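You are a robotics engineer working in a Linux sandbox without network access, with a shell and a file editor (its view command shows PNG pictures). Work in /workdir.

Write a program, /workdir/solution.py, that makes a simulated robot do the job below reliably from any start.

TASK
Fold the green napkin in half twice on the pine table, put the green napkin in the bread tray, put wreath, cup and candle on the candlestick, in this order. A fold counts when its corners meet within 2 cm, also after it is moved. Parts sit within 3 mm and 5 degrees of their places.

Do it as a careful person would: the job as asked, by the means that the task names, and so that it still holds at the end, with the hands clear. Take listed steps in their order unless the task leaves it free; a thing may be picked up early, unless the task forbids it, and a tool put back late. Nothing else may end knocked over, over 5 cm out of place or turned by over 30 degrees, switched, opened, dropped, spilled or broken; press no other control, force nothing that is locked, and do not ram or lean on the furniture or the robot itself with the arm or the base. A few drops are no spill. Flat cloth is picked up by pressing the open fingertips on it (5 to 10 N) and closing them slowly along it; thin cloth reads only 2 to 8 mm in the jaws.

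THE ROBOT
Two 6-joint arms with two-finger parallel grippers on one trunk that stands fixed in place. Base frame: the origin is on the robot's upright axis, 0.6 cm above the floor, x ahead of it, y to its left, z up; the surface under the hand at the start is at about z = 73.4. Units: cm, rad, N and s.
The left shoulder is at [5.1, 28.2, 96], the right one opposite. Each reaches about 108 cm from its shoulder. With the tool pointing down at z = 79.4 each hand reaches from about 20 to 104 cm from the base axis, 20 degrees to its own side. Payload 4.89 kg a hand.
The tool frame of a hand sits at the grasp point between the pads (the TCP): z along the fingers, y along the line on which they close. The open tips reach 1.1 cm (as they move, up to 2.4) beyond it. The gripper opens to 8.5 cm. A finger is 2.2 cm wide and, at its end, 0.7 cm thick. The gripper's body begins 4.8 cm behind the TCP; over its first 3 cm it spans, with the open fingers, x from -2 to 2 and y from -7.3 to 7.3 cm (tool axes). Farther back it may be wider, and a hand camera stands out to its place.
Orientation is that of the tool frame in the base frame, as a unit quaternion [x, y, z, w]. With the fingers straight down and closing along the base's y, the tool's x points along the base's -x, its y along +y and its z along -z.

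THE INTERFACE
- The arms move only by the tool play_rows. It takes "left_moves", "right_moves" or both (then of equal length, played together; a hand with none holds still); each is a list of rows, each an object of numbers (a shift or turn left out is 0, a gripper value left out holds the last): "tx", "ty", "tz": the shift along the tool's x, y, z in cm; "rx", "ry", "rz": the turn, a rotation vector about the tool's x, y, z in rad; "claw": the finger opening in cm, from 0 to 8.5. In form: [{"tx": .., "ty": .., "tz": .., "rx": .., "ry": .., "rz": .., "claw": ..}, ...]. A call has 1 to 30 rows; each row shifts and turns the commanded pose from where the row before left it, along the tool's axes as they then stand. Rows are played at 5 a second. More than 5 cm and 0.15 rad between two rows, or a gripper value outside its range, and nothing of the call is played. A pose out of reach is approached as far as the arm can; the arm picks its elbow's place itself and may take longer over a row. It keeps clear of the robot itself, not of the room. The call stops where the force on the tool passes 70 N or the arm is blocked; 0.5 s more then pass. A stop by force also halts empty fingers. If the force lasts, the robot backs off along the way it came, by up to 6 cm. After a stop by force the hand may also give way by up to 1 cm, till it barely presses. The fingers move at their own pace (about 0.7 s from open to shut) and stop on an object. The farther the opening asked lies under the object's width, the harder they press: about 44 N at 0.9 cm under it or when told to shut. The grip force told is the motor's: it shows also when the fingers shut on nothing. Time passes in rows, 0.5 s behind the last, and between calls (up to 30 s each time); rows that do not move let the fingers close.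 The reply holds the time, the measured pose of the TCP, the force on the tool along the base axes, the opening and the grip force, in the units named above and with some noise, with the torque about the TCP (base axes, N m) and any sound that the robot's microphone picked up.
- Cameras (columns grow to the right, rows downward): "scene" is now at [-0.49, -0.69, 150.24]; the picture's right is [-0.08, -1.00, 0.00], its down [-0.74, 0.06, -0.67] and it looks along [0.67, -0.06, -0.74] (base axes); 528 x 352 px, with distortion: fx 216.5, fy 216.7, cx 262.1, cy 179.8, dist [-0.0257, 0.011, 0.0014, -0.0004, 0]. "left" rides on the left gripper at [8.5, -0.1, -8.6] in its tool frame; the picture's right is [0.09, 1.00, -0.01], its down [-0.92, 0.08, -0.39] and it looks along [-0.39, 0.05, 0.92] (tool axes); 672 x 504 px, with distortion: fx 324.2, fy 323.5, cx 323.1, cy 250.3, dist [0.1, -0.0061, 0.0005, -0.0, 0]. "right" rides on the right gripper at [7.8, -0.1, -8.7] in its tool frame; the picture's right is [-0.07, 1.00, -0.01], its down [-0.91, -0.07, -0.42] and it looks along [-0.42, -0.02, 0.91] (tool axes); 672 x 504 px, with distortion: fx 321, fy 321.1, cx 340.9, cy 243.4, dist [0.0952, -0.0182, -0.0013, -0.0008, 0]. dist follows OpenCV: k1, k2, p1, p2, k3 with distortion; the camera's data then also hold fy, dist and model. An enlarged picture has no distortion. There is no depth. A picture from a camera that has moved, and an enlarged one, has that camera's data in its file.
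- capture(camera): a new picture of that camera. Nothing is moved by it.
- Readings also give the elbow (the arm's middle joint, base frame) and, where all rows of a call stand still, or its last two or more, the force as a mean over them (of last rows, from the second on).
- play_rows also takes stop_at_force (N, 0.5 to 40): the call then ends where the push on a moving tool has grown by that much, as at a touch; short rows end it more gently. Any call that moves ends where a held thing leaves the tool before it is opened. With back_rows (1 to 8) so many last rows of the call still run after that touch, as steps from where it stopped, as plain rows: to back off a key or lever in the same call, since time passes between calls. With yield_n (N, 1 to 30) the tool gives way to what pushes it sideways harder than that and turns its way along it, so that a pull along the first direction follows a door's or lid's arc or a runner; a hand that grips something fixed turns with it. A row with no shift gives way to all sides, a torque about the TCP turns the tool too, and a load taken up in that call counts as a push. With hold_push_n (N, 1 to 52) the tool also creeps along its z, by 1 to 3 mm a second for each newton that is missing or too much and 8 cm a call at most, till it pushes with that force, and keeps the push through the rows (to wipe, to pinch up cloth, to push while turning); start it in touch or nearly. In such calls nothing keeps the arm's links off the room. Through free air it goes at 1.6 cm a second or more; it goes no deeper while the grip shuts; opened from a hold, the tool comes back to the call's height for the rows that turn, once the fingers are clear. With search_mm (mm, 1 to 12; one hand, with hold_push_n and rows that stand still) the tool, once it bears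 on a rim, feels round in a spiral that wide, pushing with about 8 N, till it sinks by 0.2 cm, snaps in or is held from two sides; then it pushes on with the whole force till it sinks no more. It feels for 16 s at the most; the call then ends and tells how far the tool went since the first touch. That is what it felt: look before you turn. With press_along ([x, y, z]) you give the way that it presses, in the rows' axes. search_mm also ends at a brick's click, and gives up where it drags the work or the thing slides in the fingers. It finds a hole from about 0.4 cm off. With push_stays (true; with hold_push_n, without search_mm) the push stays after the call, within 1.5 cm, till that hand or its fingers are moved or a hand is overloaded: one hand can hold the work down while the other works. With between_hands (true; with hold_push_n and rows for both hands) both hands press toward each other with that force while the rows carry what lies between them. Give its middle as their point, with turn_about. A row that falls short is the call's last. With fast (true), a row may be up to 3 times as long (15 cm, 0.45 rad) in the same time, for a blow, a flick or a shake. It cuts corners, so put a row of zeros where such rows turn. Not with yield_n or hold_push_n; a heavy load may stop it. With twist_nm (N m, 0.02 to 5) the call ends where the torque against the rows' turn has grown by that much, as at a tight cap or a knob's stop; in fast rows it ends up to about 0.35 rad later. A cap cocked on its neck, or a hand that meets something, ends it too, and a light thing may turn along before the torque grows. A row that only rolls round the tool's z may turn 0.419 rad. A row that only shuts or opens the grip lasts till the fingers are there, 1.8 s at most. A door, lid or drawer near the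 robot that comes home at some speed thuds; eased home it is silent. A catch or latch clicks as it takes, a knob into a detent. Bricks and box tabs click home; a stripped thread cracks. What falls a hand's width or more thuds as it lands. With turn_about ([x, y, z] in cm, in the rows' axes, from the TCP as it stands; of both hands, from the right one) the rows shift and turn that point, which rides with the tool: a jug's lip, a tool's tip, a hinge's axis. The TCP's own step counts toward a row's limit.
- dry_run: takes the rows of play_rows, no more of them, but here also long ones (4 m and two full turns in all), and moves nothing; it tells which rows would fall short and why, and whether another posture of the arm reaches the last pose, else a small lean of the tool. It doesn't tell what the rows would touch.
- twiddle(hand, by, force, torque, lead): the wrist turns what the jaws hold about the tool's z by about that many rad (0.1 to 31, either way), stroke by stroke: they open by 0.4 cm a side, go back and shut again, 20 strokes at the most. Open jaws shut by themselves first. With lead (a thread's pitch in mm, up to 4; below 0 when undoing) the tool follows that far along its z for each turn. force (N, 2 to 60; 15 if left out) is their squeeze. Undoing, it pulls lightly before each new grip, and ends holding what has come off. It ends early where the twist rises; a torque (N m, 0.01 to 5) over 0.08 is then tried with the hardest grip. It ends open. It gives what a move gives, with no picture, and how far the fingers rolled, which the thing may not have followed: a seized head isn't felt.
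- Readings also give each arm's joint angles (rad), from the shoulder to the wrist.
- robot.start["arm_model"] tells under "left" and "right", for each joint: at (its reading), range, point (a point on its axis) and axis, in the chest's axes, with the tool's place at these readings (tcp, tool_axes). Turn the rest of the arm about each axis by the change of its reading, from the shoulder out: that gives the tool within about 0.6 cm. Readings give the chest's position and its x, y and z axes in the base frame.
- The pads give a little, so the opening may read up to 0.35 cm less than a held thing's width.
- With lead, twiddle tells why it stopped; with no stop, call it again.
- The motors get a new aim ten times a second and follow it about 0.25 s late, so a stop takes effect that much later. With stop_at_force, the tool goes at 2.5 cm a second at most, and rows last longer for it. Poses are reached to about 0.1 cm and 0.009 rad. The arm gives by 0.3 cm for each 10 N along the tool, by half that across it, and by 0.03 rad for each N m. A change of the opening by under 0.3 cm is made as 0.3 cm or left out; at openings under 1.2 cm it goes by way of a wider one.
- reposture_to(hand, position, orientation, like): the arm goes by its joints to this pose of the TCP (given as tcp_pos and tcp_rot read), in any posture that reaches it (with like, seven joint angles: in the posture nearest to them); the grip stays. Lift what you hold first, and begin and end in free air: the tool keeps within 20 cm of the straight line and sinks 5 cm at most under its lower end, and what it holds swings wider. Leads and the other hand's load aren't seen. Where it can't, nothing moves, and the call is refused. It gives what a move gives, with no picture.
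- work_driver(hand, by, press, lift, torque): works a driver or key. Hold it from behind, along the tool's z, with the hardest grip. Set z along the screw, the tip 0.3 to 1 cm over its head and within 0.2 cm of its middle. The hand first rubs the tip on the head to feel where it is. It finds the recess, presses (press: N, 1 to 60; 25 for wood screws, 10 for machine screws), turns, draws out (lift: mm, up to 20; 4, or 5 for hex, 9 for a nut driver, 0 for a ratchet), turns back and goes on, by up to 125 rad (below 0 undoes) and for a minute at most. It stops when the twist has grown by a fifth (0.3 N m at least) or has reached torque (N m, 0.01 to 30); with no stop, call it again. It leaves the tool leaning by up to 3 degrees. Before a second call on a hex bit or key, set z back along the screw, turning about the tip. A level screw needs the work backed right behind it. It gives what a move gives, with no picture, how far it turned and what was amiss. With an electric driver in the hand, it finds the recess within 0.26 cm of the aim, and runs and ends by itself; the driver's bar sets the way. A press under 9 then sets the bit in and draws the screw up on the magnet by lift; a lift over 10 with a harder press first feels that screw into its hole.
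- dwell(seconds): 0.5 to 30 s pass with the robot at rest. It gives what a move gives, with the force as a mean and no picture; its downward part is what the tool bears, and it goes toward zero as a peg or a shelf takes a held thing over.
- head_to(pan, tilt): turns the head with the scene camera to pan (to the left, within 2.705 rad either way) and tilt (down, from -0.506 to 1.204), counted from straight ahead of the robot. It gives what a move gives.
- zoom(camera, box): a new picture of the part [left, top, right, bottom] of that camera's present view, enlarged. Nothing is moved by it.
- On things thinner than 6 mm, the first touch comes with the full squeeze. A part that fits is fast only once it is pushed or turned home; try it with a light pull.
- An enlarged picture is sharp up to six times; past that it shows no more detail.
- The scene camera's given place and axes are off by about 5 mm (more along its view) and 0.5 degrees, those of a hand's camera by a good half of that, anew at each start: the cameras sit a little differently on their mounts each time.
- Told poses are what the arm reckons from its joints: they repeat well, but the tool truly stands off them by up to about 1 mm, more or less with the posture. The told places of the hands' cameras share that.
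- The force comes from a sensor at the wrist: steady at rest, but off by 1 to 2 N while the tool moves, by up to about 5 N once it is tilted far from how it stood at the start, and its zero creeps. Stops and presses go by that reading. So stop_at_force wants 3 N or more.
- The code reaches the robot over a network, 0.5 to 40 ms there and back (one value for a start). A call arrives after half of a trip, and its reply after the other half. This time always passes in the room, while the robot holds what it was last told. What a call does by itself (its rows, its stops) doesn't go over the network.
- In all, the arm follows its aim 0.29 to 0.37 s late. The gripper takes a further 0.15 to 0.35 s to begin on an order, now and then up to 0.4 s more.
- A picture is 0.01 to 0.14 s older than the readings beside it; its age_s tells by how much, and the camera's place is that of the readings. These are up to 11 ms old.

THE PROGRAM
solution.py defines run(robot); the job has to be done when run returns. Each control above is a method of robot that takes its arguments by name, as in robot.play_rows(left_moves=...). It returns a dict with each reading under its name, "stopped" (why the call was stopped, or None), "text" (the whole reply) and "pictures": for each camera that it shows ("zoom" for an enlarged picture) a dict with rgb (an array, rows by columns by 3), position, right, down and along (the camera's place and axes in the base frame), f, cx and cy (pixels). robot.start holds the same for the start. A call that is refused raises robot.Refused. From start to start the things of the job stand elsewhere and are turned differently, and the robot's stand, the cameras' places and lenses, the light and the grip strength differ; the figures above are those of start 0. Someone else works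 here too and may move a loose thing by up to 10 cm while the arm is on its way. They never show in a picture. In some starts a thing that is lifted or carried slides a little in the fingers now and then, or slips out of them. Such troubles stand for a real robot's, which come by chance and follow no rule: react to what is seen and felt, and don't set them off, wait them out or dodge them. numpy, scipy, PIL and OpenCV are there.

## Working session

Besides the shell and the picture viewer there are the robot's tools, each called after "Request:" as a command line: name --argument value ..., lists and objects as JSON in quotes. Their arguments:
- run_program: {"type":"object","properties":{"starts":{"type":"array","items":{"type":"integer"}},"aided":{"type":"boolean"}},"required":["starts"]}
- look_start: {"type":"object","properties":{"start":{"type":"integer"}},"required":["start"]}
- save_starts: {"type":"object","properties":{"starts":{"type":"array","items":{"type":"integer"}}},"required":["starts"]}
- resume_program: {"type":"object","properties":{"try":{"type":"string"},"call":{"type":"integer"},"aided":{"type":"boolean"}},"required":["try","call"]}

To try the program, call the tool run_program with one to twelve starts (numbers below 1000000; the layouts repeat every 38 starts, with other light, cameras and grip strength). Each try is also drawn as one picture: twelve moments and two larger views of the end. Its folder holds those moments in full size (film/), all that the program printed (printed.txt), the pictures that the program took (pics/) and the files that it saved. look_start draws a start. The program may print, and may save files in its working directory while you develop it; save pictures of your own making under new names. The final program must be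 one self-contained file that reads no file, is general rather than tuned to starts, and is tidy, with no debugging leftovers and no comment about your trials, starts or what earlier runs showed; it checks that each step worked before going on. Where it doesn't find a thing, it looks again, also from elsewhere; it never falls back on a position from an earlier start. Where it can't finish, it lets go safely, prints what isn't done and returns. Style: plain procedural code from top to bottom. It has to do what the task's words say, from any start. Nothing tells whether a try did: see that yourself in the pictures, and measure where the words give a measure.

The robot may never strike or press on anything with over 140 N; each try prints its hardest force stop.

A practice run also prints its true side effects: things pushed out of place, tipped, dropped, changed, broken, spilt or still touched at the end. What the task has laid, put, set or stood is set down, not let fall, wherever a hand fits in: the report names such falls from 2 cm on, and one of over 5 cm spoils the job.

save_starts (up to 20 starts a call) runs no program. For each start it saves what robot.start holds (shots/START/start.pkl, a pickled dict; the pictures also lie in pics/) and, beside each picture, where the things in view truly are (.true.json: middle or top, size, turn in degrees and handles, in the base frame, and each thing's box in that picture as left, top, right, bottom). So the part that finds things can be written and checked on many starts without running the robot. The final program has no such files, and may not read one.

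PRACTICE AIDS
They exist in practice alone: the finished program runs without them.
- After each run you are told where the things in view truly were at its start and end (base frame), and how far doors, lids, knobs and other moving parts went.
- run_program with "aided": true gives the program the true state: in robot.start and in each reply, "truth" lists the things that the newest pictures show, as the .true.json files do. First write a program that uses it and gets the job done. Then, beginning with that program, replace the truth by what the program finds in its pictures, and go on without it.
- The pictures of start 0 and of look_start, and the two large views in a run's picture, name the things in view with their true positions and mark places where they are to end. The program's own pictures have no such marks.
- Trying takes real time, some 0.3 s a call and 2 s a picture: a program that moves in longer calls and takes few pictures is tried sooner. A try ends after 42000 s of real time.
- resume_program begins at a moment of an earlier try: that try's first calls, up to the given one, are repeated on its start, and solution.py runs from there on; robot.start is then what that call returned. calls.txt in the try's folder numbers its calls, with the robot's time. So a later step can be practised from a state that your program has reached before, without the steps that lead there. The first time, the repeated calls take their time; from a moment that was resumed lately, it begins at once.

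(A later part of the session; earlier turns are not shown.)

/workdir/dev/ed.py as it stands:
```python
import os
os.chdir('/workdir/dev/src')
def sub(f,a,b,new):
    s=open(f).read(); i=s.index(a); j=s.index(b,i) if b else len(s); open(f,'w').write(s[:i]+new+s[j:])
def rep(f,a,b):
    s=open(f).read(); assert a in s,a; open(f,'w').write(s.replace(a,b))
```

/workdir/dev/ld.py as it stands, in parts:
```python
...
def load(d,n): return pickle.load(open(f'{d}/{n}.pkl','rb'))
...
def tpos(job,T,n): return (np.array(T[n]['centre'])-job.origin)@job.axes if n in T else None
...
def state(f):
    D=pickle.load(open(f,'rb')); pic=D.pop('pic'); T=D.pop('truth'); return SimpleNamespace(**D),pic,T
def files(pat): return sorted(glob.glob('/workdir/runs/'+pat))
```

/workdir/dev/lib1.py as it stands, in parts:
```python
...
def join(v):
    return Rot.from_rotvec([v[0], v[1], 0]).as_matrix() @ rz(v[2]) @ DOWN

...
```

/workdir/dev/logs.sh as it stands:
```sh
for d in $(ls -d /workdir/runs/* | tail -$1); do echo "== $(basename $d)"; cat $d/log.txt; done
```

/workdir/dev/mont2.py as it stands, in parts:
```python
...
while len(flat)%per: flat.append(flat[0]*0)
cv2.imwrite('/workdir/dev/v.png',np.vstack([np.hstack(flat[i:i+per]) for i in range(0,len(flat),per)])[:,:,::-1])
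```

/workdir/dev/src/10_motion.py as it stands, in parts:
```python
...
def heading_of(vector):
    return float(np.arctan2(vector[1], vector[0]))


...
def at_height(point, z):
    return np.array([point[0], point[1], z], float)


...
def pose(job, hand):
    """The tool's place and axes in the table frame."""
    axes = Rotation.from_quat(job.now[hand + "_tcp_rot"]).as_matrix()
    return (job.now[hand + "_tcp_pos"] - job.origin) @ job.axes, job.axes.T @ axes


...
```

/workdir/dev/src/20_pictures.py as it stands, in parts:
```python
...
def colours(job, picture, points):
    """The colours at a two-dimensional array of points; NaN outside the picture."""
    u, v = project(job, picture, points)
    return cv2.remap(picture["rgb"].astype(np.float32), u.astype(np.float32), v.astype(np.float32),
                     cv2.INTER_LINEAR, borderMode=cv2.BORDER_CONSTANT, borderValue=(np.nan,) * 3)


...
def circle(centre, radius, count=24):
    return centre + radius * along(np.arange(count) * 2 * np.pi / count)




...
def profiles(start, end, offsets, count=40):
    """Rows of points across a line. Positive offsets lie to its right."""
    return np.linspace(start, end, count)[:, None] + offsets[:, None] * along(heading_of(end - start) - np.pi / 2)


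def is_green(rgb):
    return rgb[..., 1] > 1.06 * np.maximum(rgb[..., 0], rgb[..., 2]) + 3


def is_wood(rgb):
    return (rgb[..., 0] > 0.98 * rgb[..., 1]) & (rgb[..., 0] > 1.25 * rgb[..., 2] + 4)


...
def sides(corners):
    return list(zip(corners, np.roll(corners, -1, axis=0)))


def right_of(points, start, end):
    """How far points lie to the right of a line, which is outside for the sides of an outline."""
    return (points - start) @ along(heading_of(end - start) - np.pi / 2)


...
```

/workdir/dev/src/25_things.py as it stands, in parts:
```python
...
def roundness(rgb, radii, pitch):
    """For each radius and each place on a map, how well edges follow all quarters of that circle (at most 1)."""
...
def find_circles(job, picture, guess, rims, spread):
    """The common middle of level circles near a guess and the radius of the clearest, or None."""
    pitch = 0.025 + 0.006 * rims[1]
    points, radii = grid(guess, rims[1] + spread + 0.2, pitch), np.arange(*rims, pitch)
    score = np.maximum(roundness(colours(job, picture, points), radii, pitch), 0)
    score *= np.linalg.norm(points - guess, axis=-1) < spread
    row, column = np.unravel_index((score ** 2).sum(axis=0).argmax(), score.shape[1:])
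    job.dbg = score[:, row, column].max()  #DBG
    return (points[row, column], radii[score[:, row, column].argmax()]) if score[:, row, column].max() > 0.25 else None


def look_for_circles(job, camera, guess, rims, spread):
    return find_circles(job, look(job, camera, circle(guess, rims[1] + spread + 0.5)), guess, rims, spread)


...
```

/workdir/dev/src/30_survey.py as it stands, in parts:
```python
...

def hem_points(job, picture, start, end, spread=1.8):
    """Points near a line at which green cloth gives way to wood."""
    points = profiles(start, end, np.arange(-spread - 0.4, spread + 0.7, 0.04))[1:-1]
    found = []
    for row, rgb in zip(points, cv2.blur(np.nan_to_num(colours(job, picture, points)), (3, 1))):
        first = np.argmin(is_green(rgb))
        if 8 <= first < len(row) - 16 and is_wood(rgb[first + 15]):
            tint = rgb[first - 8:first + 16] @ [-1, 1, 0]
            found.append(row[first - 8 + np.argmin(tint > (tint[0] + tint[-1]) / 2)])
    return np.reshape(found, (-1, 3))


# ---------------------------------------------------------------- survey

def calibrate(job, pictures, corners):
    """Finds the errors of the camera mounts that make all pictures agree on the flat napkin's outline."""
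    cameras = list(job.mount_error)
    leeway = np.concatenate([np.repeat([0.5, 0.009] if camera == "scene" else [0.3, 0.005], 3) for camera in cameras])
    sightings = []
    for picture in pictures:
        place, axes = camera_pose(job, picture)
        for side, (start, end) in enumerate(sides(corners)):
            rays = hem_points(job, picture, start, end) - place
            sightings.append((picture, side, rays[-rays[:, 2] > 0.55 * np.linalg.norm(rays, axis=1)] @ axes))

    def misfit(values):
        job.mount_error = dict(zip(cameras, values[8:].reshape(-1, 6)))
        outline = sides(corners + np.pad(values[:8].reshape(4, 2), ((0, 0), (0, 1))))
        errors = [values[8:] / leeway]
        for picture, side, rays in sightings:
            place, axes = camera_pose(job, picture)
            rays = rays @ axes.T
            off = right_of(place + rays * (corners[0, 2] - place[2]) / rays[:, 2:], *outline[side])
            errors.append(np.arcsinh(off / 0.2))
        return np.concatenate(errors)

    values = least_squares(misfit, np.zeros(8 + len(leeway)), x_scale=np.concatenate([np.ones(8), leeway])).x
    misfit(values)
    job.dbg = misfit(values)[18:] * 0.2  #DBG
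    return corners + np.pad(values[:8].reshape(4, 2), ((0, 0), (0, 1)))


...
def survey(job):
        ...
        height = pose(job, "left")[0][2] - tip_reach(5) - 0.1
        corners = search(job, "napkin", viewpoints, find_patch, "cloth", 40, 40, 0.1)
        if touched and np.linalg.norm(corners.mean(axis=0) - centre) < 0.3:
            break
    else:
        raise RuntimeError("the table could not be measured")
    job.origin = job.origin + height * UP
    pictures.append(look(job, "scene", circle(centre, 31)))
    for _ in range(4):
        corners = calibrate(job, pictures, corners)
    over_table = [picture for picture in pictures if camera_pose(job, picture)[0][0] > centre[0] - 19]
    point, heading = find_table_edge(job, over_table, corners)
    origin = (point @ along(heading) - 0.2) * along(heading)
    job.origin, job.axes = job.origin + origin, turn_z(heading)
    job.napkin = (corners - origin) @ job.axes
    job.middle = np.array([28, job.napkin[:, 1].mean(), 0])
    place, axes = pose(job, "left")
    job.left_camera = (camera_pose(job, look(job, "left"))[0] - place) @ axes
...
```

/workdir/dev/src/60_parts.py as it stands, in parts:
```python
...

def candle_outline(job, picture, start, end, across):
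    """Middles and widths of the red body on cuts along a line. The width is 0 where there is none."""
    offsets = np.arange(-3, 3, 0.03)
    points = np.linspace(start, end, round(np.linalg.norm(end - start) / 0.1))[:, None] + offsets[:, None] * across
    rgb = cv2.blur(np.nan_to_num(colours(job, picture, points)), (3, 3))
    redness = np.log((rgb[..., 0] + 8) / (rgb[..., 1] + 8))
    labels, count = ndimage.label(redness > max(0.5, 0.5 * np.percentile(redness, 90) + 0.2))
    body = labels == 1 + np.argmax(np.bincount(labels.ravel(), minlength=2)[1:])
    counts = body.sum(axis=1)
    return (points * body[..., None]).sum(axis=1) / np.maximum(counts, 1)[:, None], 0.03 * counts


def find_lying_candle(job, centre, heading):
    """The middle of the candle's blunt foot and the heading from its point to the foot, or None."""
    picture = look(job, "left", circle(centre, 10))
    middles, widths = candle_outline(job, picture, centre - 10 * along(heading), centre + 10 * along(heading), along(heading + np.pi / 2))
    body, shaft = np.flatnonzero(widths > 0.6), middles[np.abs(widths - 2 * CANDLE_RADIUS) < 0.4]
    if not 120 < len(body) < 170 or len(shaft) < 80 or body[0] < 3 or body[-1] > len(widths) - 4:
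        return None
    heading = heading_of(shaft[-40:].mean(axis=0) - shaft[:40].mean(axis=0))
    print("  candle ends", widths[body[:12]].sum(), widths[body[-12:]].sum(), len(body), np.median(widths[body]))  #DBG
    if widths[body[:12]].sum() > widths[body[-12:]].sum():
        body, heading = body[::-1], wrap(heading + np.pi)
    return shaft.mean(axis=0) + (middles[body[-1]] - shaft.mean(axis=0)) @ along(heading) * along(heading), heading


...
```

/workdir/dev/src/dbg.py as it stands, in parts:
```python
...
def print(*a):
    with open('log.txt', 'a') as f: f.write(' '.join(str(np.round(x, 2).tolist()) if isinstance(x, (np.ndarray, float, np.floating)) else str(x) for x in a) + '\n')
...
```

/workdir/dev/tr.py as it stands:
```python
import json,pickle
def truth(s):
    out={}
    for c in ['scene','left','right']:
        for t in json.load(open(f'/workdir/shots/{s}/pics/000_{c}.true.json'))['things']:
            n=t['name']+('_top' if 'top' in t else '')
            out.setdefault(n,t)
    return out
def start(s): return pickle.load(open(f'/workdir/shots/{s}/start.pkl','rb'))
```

```bash
cd /workdir/dev; sh logs.sh 4
```

```text
== 021_start23
calib 770 0.03
table [35.11, -53.45, 0.04] -0.09
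  t 34.9 candlestick seen off [0.03, -0.01] 4.96 0.82 0.6
  leaves 22.6
  t 41.4 wreath seen off [0.01, -0.08] 2.1 0.84 0.6
  grip 5.17 29.2
  t 48.0 ENDED stopped in row 3 (left hand): the held thing left the tool; the commanded pose i [] ['put_ring', 'pick_ring', 'rise', 'move', 'follow']
  t 57.8 candlestick seen off [0.04, -0.05] 4.96 0.83 0.6
  leaves 22.6
  t 64.3 wreath seen off [-0.06, -0.03] 2.1 0.84 0.6
  grip 5.12 29.6
  t 73.7 wreath seen off [-0.03, -0.01] 0.93
  t 75.0 wreath seen off [-0.0, 0.02] 0.92
  t 76.2 wreath seen off [0.02, -0.03] 0.91
  socket [-0.29, -0.02, 0.0] 0.58
  above seat 0.03
  t 89.9 candlestick seen off [0.05, -0.04] 4.96 0.53 0.6
  leaves 51.46
  offset [-0.14, -0.13, 0.0]
  t 89.9 RESULT wreath [-0.09, -0.11] bottom/s 0.1 tilt 0 s 9.8
  t 92.1 candlestick seen off [0.07, -0.03] 4.96 0.54 0.6
  cup colour [59.9900016784668, 76.13999938964844, 41.209999084472656] 0.24
  not seen cup (0, 29)
  not seen cup None
  not seen cup (-12, 20)
  not seen cup (12, 20)
  not seen cup (0, 0)
  not seen cup (0, -25)
Traceback (most recent call last):
  File "solution.py", line 829, in run
    put_ring(job, WREATH); put_ring(job, CUP); put_candle(job)
                           ~~~~~~~~^^^^^^^^^^
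  File "solution.py", line 645, in put_ring
    if pick_ring(job, ring) and centre_ring(job, ring):
       ~~~~~~~~~^^^^^^^^^^^
  File "solution.py", line 577, in pick_ring
    place, _, heading = locate(job, ring)
                        ~~~~~~^^^^^^^^^^^
  File "solution.py", line 532, in locate
    place = search(job, thing.name, PART_VIEWS[max(attempt - 1, 0):], find_round_thing, thing)
  File "solution.py", line 402, in search
    raise RuntimeError(f"the {name} was not found")
RuntimeError: the cup was not found

== 021_start28
calib 427 0.05
table [34.94, -43.3, 0.0] 0.25
  t 35.0 candlestick seen off [-0.18, -0.1] 4.74 0.72 0.6
  leaves 22.6
  t 41.6 wreath seen off [-0.24, -0.02] 2.02 0.83 0.6
  grip 5.01 30.1
  t 50.5 wreath seen off [-0.16, -0.07] 0.81
  socket [-0.06, 0.01, 0.0] 0.71
  above seat -0.11
  t 63.6 candlestick seen off [-0.17, -0.08] 4.74 0.47 0.6
  leaves 46.45
  offset [-0.13, -0.05, 0.0]
  t 63.6 RESULT wreath [-0.1, -0.1] bottom/s 0.11 tilt 0 s 9.4
  t 65.9 candlestick seen off [-0.16, -0.07] 4.74 0.47 0.6
  cup colour [44.56999969482422, 59.11000061035156, 26.950000762939453] 0.27
  t 72.8 cup seen off [-0.24, -0.06] 2.63 0.81 0.6
  grip 5.15 28.2
  t 81.9 cup seen off [-0.29, -0.01] 0.8
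  t 83.2 cup seen off [-0.25, -0.11] 0.82
  socket [-0.29, -0.02, 0.0] 0.71
  above seat 2.7
  t 89.9 ENDED stopped in row 3 (left hand): it sank and bears again, or is held from two sides [] ['_run_code', '<module>', 'run', 'put_ring', 'lower_ring']
  above seat 0.25
  t 96.5 candlestick seen off [-0.03, -1.01] 4.74 0.28 0.6
  cup colour [71.31999969482422, 55.58000183105469, 32.790000915527344] 0.84
  offset [-0.08, 0.99, 0.0]
  t 96.5 RESULT cup [0.1, 0.0] bottom/s 0.74 tilt 0 s 9.4
  above seat 0.01
  t 110.7 candlestick seen off [-0.16, -0.05] 4.74 0.46 0.6
  cup colour [73.87000274658203, 58.11000061035156, 33.34000015258789] 0.86
  offset [-0.04, -0.04, 0.0]
  t 110.7 RESULT cup [0.0, -0.1] bottom/s 0.74 tilt 0 s 9.4
  candle ends 17.37 20.4 136 1.95
  t 117.2 candle seen off [0.02, -0.22] 1.71 0.67
  candle ends 17.4 19.23 136 1.95
  t 118.2 candle seen off [0.02, -0.24] 1.71 0.67
  candle ends 19.14 13.71 136 1.98
  t 119.5 candle seen off [-0.12, 0.67] -1.43 0.67
  grip 1.99 32.6 [0.05, -0.0, 0.02]
  views [namespace(eye=array([23.56486676, 45.18410369, 18.75205038]), candle=array([-0.80379626, -0.59460982, -0.01872772]), socket=array([-10.64581539,  -8.08963324,   0.        ]), foot=np.float64(12.048837671150158)), None]
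  depth 2.03
  depth 2.06
  t 145.3 RESULT candle [-0.1, -0.0] bottom/s 0.73 tilt 179 s 9.4
  t 149.8 RESULT candle [-0.1, -0.0] bottom/s 0.73 tilt 179 s 9.4
== 021_start37
calib 769 0.03
table [35.23, -58.84, 0.09] -0.55
  t 34.5 candlestick seen off [0.05, -0.01] 4.85 0.86 0.6
  leaves 22.71
  t 40.3 wreath seen off [-0.09, -0.04] 2.1 0.81 0.6
  grip 5.12 40.9
  t 50.5 wreath seen off [-0.09, 0.11] 0.88
  t 51.8 wreath seen off [-0.09, 0.11] 0.88
  t 53.1 wreath seen off [-0.12, 0.15] 0.9
  socket [-0.23, -0.02, 0.0] 0.61
  above seat 0.03
  t 67.7 candlestick seen off [-0.1, 0.0] 4.91 0.59 0.6
  leaves 50.11
  offset [0.1, -0.12, 0.0]
  t 67.7 RESULT wreath [0.1, -0.1] bottom/s 0.1 tilt 0 s 9.7
  t 70.0 candlestick seen off [-0.08, 0.02] 4.91 0.59 0.6
  cup colour [43.2599983215332, 58.810001373291016, 30.239999771118164] 0.27
  t 77.0 cup seen off [-0.05, -0.04] 2.71 0.83 0.6
  grip 5.43 41.3
  t 85.6 cup seen off [-0.11, -0.0] 0.76
  t 86.8 cup seen off [-0.04, 0.02] 0.78
  socket [-0.23, -0.02, 0.0] 0.69
  above seat 0.03
  t 95.8 candlestick seen off [-0.13, 0.03] 4.91 0.6 0.6
  cup colour [74.56999969482422, 65.36000061035156, 48.83000183105469] 0.9
  offset [0.09, 0.0, 0.0]
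  t 95.8 RESULT cup [0.0, 0.0] bottom/s 0.74 tilt 0 s 9.7
  candle ends 17.73 16.05 140 1.98
  t 102.1 candle seen off [0.15, 0.47] -1.9 0.67
  candle ends 16.26 17.46 140 1.98
  t 108.0 candle seen off [0.2, 0.58] -1.9 0.67
  candle ends 15.66 21.18 138 2.01
  t 109.1 candle seen off [0.3, 0.77] -1.9 0.67
  grip 2.08 41.1 [-0.01, -0.01, 0.05]
  candle off [-0.12, -0.12, 2.26] [0.95, 0.44] 0.07 -0.9
  t 123.7 RESULT candle [-0.1, -0.1] bottom/s 1.16 tilt 180 s 9.7
  t 123.7 candlestick seen off [0.0, 0.01]
  candle off [0.17, -0.2, 10.51] [-2.39, 2.04] -8.4 -0.9
  t 124.8 RESULT candle [-0.1, -0.0] bottom/s 1.14 tilt 179 s 9.7
  t 124.8 candlestick seen off [-0.01, 0.0]
  views [None, None]
  depth -1.36
  t 134.6 ENDED stopped in row 3 (left hand): the held thing left the tool; the commanded pose i [] ['_run_module_as_main', '_run_code', '<module>', 'run', 'put_candle']
  depth -1.38
  t 134.6 RESULT candle [0.01, -0.2] bottom/s 0.74 tilt 179 s 9.7
  t 138.6 RESULT candle [0.01, -0.2] bottom/s 0.74 tilt 179 s 9.7
== 021_start5
calib 805 0.03
table [35.05, -48.39, -0.02] -0.08
  t 36.1 candlestick seen off [0.06, -0.07] 4.85 0.89 0.6
  leaves 22.6
  t 42.9 wreath seen off [-0.03, -0.07] 1.98 0.88 0.6
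  grip 5.17 39.6
  t 54.7 wreath seen off [0.0, 0.07] 0.84
  t 56.0 wreath seen off [0.03, 0.01] 0.91
  t 57.4 wreath seen off [-0.01, 0.01] 0.86
  socket [-0.19, -0.06, 0.0] 0.64
  above seat 0.02
  t 70.9 candlestick seen off [0.02, -0.06] 4.85 0.54 0.6
  leaves 49.31
  offset [0.09, -0.09, 0.0]
  t 70.9 RESULT wreath [0.09, -0.1] bottom/s 0.1 tilt 0 s 9.6
  t 72.4 candlestick seen off [0.03, -0.05] 4.85 0.55 0.6
  cup colour [63.43000030517578, 87.0, 45.189998626708984] 0.29
  t 79.6 cup seen off [0.02, -0.06] 2.71 0.75 0.6
  grip 5.36 40.1
  t 88.5 cup seen off [-0.01, 0.02] 0.76
  t 89.8 cup seen off [-0.1, -0.02] 0.79
  t 91.0 cup seen off [-0.1, -0.04] 0.8
  socket [-0.26, -0.02, 0.0] 0.71
  above seat 0.05
  t 100.7 candlestick seen off [0.05, -0.09] 4.91 0.54 0.6
  cup colour [73.97000122070312, 64.12000274658203, 46.66999816894531] 0.87
  offset [0.0, 0.09, 0.0]
  t 100.7 RESULT cup [0.1, -0.01] bottom/s 0.75 tilt 0 s 9.6
  candle ends 16.95 17.1 139 1.98
  t 107.2 candle seen off [-0.03, -0.13] 1.44 0.67
  candle ends 16.44 17.19 139 1.98
  t 108.2 candle seen off [-0.02, -0.15] 1.44 0.67
  candle ends 19.56 15.0 138 1.98
  t 109.5 candle seen off [0.06, 0.57] -1.7 0.67
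  grip 2.03 40.1 [0.07, -0.04, -0.01]
  candle off [0.19, -0.33, 10.17] [0.67, -1.64] -8.05 -0.9
  t 129.8 RESULT candle [0.09, -0.2] bottom/s 1.17 tilt 178 s 9.6
  t 129.8 candlestick seen off [-0.09, 0.07]
  views [None, None]
  depth -1.04
  t 144.6 ENDED stopped in row 3 (left hand): the held thing left the tool; the commanded pose i [] ['_run_module_as_main', '_run_code', '<module>', 'run', 'put_candle']
  depth -1.12
  t 144.6 RESULT candle [0.0, 0.0] bottom/s 0.75 tilt 180 s 9.6
  t 148.3 RESULT candle [0.0, 0.0] bottom/s 0.75 tilt 180 s 9.6
```

```bash
cd /workdir/dev; cat > m3.py <<'E'
import sys,pickle,cv2,numpy as np,glob,os
W=int(sys.argv[1]); H=W*3//4; ims=[]
for f in [f for n in sys.argv[2:] for f in sorted(glob.glob('/workdir/runs/'+n+'.pkl'))]:
    im=pickle.load(open(f,'rb'))['pic']['rgb']; k=min(W/im.shape[1],H/im.shape[0]); im=cv2.resize(im,None,fx=k,fy=k,interpolation=cv2.INTER_AREA); o=np.zeros((H,W,3),np.uint8); o[:im.shape[0],:im.shape[1]]=im[:H,:W]
    cv2.putText(o,f[14:-4].replace('_start','/'),(5,15),0,0.45,(255,255,0),1); ims.append(o)
per=min(len(ims),max(1,2000//W))
while len(ims)%per: ims.append(ims[0]*0)
cv2.imwrite('/workdir/dev/v.png',np.vstack([np.hstack(ims[i:i+per]) for i in range(0,len(ims),per)])[:,:,::-1])
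E
python3 m3.py 330 '021*28/00[4-7]*' '021*23/03[01]*' '021*[58]/*lying*' '021*[578]/*put_candle*'
```

```text
(no output)
```

View /workdir/dev/v.png

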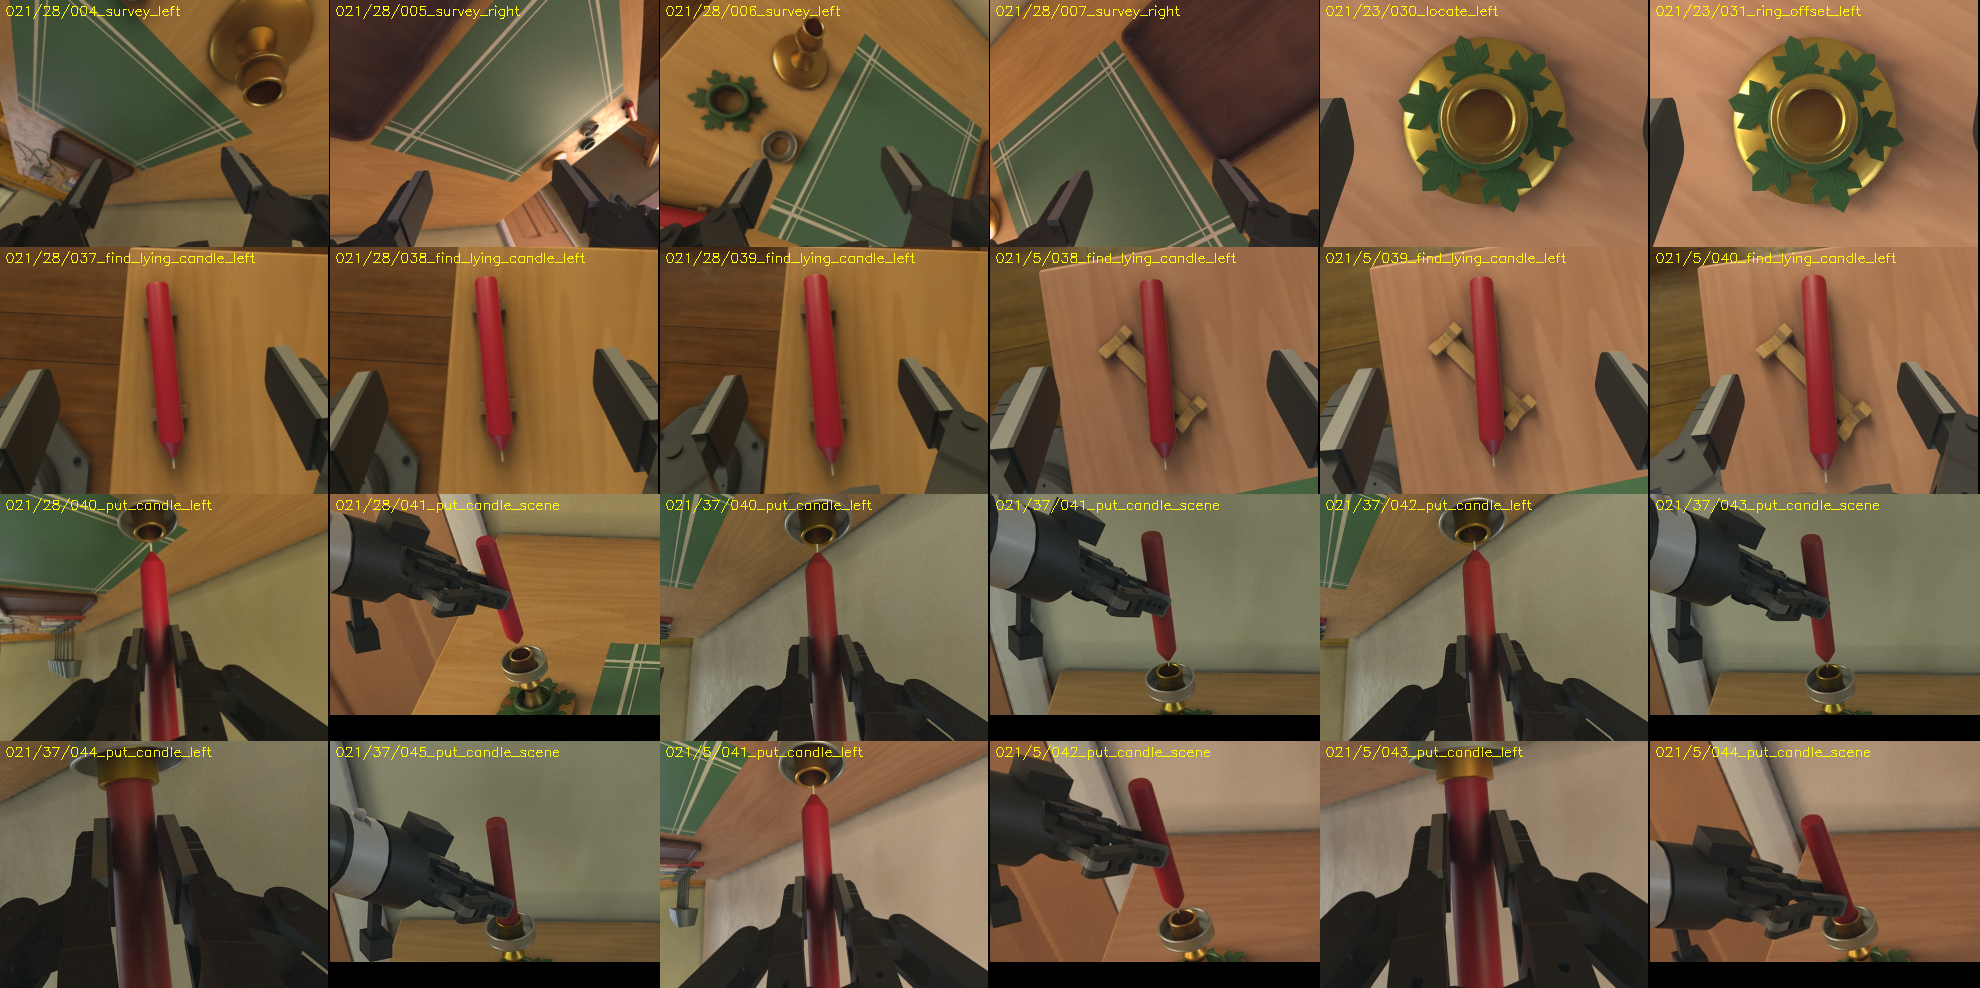

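```bash
cd /workdir/dev; cat > t_x.py <<'E'
exec(open('/workdir/dev/ld.py').read())
last=None
for f in files('021*28/*.pkl'):
    T=state(f)[2]; c=T.get('brass candlestick',{}).get('centre')
    if c!=last: print(f[14:],c); last=c
job,_,T=state(files('021*28/*.pkl')[-1])
for f in files('021*28/*survey*.pkl')[1:-1]:
    pic=state(f)[1]; o=[]
    for a,b in sides(job.napkin):
        p=hem_points(job,pic,a,b); r=right_of(p,a,b); o.append('%2d %5.2f %4.2f'%(len(p),np.median(r),r.std()) if len(p) else ' '*13)
    print(f[-20:],' | '.join(o))
for f in files('021*23/03[23]*.pkl'):
    job,pic,T=state(f); p=tpos(job,T,'drip cup'); M=np.array([[1, -1, 0], [0, 1, -1], [0, 1, 0]]).T
    print(np.median(np.log(colours(job,pic,circle(p,2)[None])[0]+8)@M,0),np.median(np.log(colours(job,pic,circle(p,5)[None])[0]+8)@M,0))
E
python3 t_x.py; python3 m3.py 400 '021*28/02[6-9]*' '021*28/03[0-3]*' '021*23/03[23]*'
```

```text
021_start28/001_survey_scene.pkl [74.5, 31.8, 79.6]
021_start28/034_locate_left.pkl [74.6, 30.9, 79.6]
/002_survey_left.pkl               | 24 -1.64 0.02 | 34  0.00 0.01 |              
003_survey_right.pkl 33  0.00 0.01 |               |               |              
/004_survey_left.pkl 24 -0.44 0.05 | 23 -1.60 0.03 | 24  0.00 0.00 |              
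005_survey_right.pkl 13  0.00 0.00 |  4 -1.68 0.00 |  1 -1.04 0.00 |              
/006_survey_left.pkl 17  0.20 0.03 | 31 -1.64 0.05 | 34  0.00 0.01 |              
007_survey_right.pkl 32  0.00 0.04 |               |  5 -0.00 0.12 |              
/008_survey_left.pkl 25  0.00 0.03 | 28 -1.36 0.02 | 34  0.00 0.02 |              
009_survey_right.pkl 31  0.00 0.01 | 22 -1.60 0.02 |  3 -0.28 0.08 |              
/010_survey_left.pkl               |               | 22  0.00 0.00 |              
011_survey_right.pkl 20  0.00 0.01 |               |               |              
012_survey_scene.pkl 38 -0.12 0.04 | 38 -0.12 0.09 | 38  0.04 0.03 | 38 -0.12 0.03
013_survey_scene.pkl 38  0.00 0.02 | 38  0.00 0.02 | 38  0.00 0.02 | 38  0.00 0.00
[nan nan nan] [nan nan nan]
[nan nan nan] [nan nan nan]
```

View /workdir/dev/v.png

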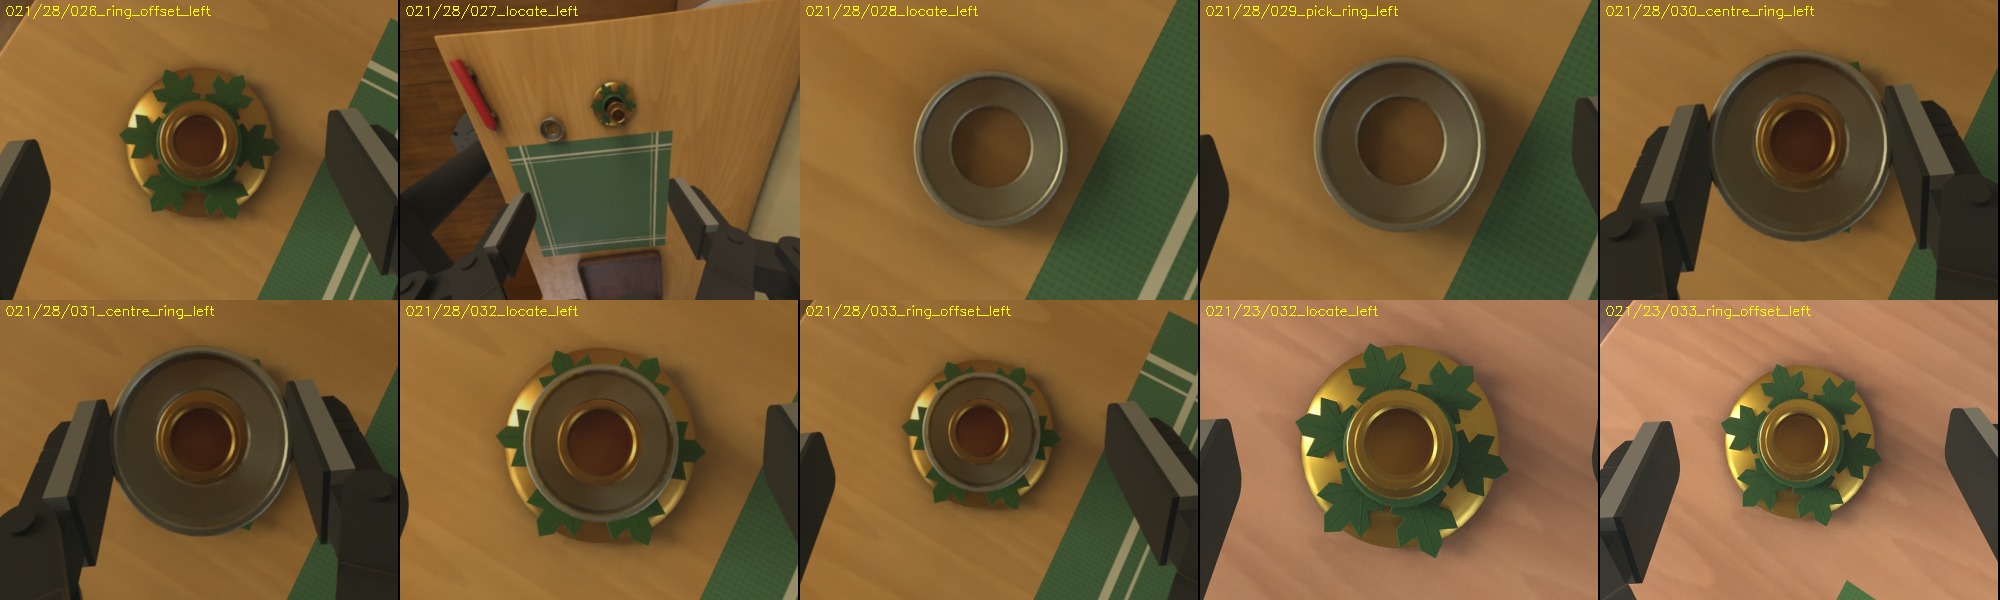

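```bash
cd /workdir/dev; python3 - <<'E'
exec(open('/workdir/dev/ed.py').read())
sub('30_survey.py','def hem_points','# ---------------------------------------------------------------- survey','''def hem_points(job, picture, start, end, spread):
    """Points near a line at which green cloth gives way to wood."""
    points = profiles(start, end, np.arange(-spread - 0.4, spread + 1.2, 0.04))[1:-1]
    found = []
    for row, rgb in zip(points, cv2.blur(np.nan_to_num(colours(job, picture, points)), (3, 1))):
        green = np.lib.stride_tricks.sliding_window_view(is_green(rgb), 36)
        for first in np.flatnonzero(green[:, :8].all(axis=1) & ~green[:, 8] & ~green[:, 14:].any(axis=1))[:1]:
            tint = rgb[first:first + 24] @ [-1, 1, 0]
            if is_wood(rgb[first + 23]):
                found.append(row[first + np.argmin(tint > (tint[0] + tint[-1]) / 2)])
    return np.reshape(found, (-1, 3))


''')
rep('30_survey.py','hem_points(job, picture, start, end) - place','hem_points(job, picture, start, end, spread) - place')
rep('30_survey.py','def calibrate(job, pictures, corners)','def calibrate(job, pictures, corners, spread)')
rep('30_survey.py','''    for _ in range(4):
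        corners = calibrate(job, pictures, corners)''','''    for spread in (4.5, 3, 1, 0.6):
        corners = calibrate(job, pictures, corners, spread)''')
sub('25_things.py','    score = np.maximum(roundness','def look_for_circles','''    score = np.maximum(roundness(colours(job, picture, points), radii, pitch) - 0.3, 0)
    score *= np.linalg.norm(points - guess, axis=-1) < spread
    row, column = np.unravel_index((score ** 2).sum(axis=0).argmax(), score.shape[1:])
    job.dbg = score[:, row, column].max() + 0.3  #DBG
    return (points[row, column], radii[score[:, row, column].argmax()]) if score.any() else None


''')
sub('60_parts.py','def candle_outline','def find_lying','''def candle_outline(job, picture, start, end, across):
    """Middles and widths of the red body on cuts along a line, one per millimetre. The width is 0 where there is none."""
    points = np.linspace(start, end, round(np.linalg.norm(end - start) / 0.1))[:, None] + np.arange(-3, 3, 0.03)[:, None] * across
    rgb = cv2.blur(np.nan_to_num(colours(job, picture, points)), (3, 3))
    redness = rgb @ [1, -2, 1] / (rgb[..., 0] + 20)
    red = redness > max(0.2, (np.percentile(redness, 93) + max(np.percentile(redness, 40), 0)) / 2)
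    red = ndimage.binary_closing(ndimage.binary_opening(red, np.ones((3, 9))), np.ones((1, 25)))
    counts = red.sum(axis=1)
    return (points * red[..., None]).sum(axis=1) / np.maximum(counts, 1)[:, None], 0.03 * counts


''')
E
cat > t_x.py <<'E'
exec(open('/workdir/dev/ld.py').read())
for f in files('021*23/03[45]*.pkl'):
    job,pic,T=state(f); p=tpos(job,T,'drip cup'); M=np.array([[1, -1, 0], [0, 1, -1], [0, 1, 0]]).T
    print(np.median(np.log(colours(job,pic,circle(p,2)[None])[0]+8)@M,0),np.median(np.log(colours(job,pic,circle(p,5)[None])[0]+8)@M,0))
for f in files('021*/*lying*'):
    job,pic,T=state(f); look=lambda *a:pic; p=at_height(tpos(job,T,'red candle'),1.4); r=find_lying_candle(job,p,heading_of(pose(job,'left')[1][:,2])); print('    ',r[0]-p,r[1])
for f in files('021*/*centre_ring*'):
    job,pic,T=state(f); k=job.socket[2]/9.7
    print(f[14:30],*[(lambda r:r and '%s %.2f %.2f |'%((r[0]-job.socket)[:2],r[1],job.dbg))(find_circles(job,pic,job.socket,(a*k,b*k),0.8)) for a,b in [(0.95,1.45),(1.0,1.18),(1,1.7)]])
E
python3 t_x.py
```

```text
[0.09 0.19 4.32] [0.32 0.25 4.88]
[0.11 0.25 4.55] [0.36 0.35 4.89]
  candle ends 15.779999999999998 22.38 141 1.98
     [-1.03  7.01  0.  ] 1.7146122805575004
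  candle ends 16.14 22.26 141 2.01
     [-1.02  7.01  0.  ] 1.7148229368172379
  candle ends 16.259999999999998 22.289999999999996 142 2.01
     [-1.06  7.11  0.  ] 1.7152637314008978
  candle ends 16.65 22.08 144 2.025
     [2.33 6.9  0.  ] 1.2438845062857427
  candle ends 23.07 16.23 144 2.04
     [2.37 7.   0.  ] 1.2444086489080437
  candle ends 22.62 16.529999999999998 145 2.04
     [2.43 7.08 0.  ] 1.245054676016954
  candle ends 15.359999999999998 22.829999999999995 143 2.01
     [0.89 7.03 0.  ] 1.4437309518002819
  candle ends 15.45 22.35 144 2.01
     [0.91 7.13 0.  ] 1.4431878134030793
  candle ends 15.839999999999998 22.409999999999997 144 2.01
     [0.91 7.13 0.  ] 1.4438725807102817
021_start23/027_ [-0. -0.] 1.44 0.66 | [0.05 0.05] 1.05 0.55 | [-0.04  0.03] 1.62 0.79 |
021_start23/028_ [-0.28 -0.04] 1.41 0.61 | [0.05 0.05] 1.05 0.51 | [-0.04  0.03] 1.62 0.77 |
021_start23/029_ [-0.04  0.03] 1.44 0.68 | [0.05 0.09] 1.05 0.57 | [-0.04  0.03] 1.62 0.79 |
021_start28/022_ [-0.07 -0.  ] 1.06 0.68 | [-0.07  0.02] 1.04 0.68 | [0. 0.] 1.57 0.73 |
021_start28/030_ [-0.1 -0. ] 1.06 0.79 | [-0.11  0.02] 1.07 0.80 | [-0.1  0. ] 1.04 0.77 |
021_start28/031_ [-0.27 -0.07] 1.26 0.72 | [-0.07  0.02] 1.07 0.80 | [0.04 0.04] 1.60 0.82 |
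021_start37/022_ [-0.22  0.01] 1.25 0.68 | [-0.28  0.01] 1.15 0.41 | [-0.2   0.02] 1.28 0.67 |
021_start37/023_ [-0.19 -0.09] 1.38 0.64 | [-0.32  0.04] 1.15 0.41 | [-0.06  0.16] 1.63 0.81 |
021_start37/024_ [-0.22  0.01] 1.25 0.68 | [-0.28  0.01] 1.15 0.46 | [-0.09  0.16] 1.63 0.78 |
021_start37/032_ [-0.3  -0.03] 1.36 0.73 | [-0.26 -0.  ] 1.13 0.42 | [-0.28 -0.07] 1.46 0.71 |
021_start37/033_ [-0.2 -0.1] 1.29 0.70 | [-0.23 -0.04] 1.17 0.48 | [-0.17 -0.07] 1.25 0.65 |
021_start5/022_c [-0.19 -0.09] 1.35 0.63 | [-0.22 -0.03] 1.15 0.51 | [-0.02  0.12] 1.59 0.80 |
021_start5/023_c [-0.22 -0.05] 1.38 0.62 | [-0.06 -0.06] 1.15 0.51 | [-0.09 -0.09] 1.45 0.65 |
021_start5/024_c [-0.19 -0.05] 1.35 0.59 | [-0.06 -0.03] 1.12 0.48 | [0.02 0.09] 1.59 0.79 |
021_start5/032_c [-0.22 -0.05] 1.32 0.75 | [0.01 0.01] 1.06 0.56 | [-0.16 -0.09] 1.52 0.69 |
021_start5/033_c [-0.22 -0.05] 1.32 0.74 | [0.01 0.01] 1.06 0.53 | [-0.2  -0.09] 1.56 0.69 |
021_start5/034_c [-0.25 -0.05] 1.35 0.70 | [0.01 0.01] 1.09 0.60 | [-0.16 -0.09] 1.52 0.69 |
```

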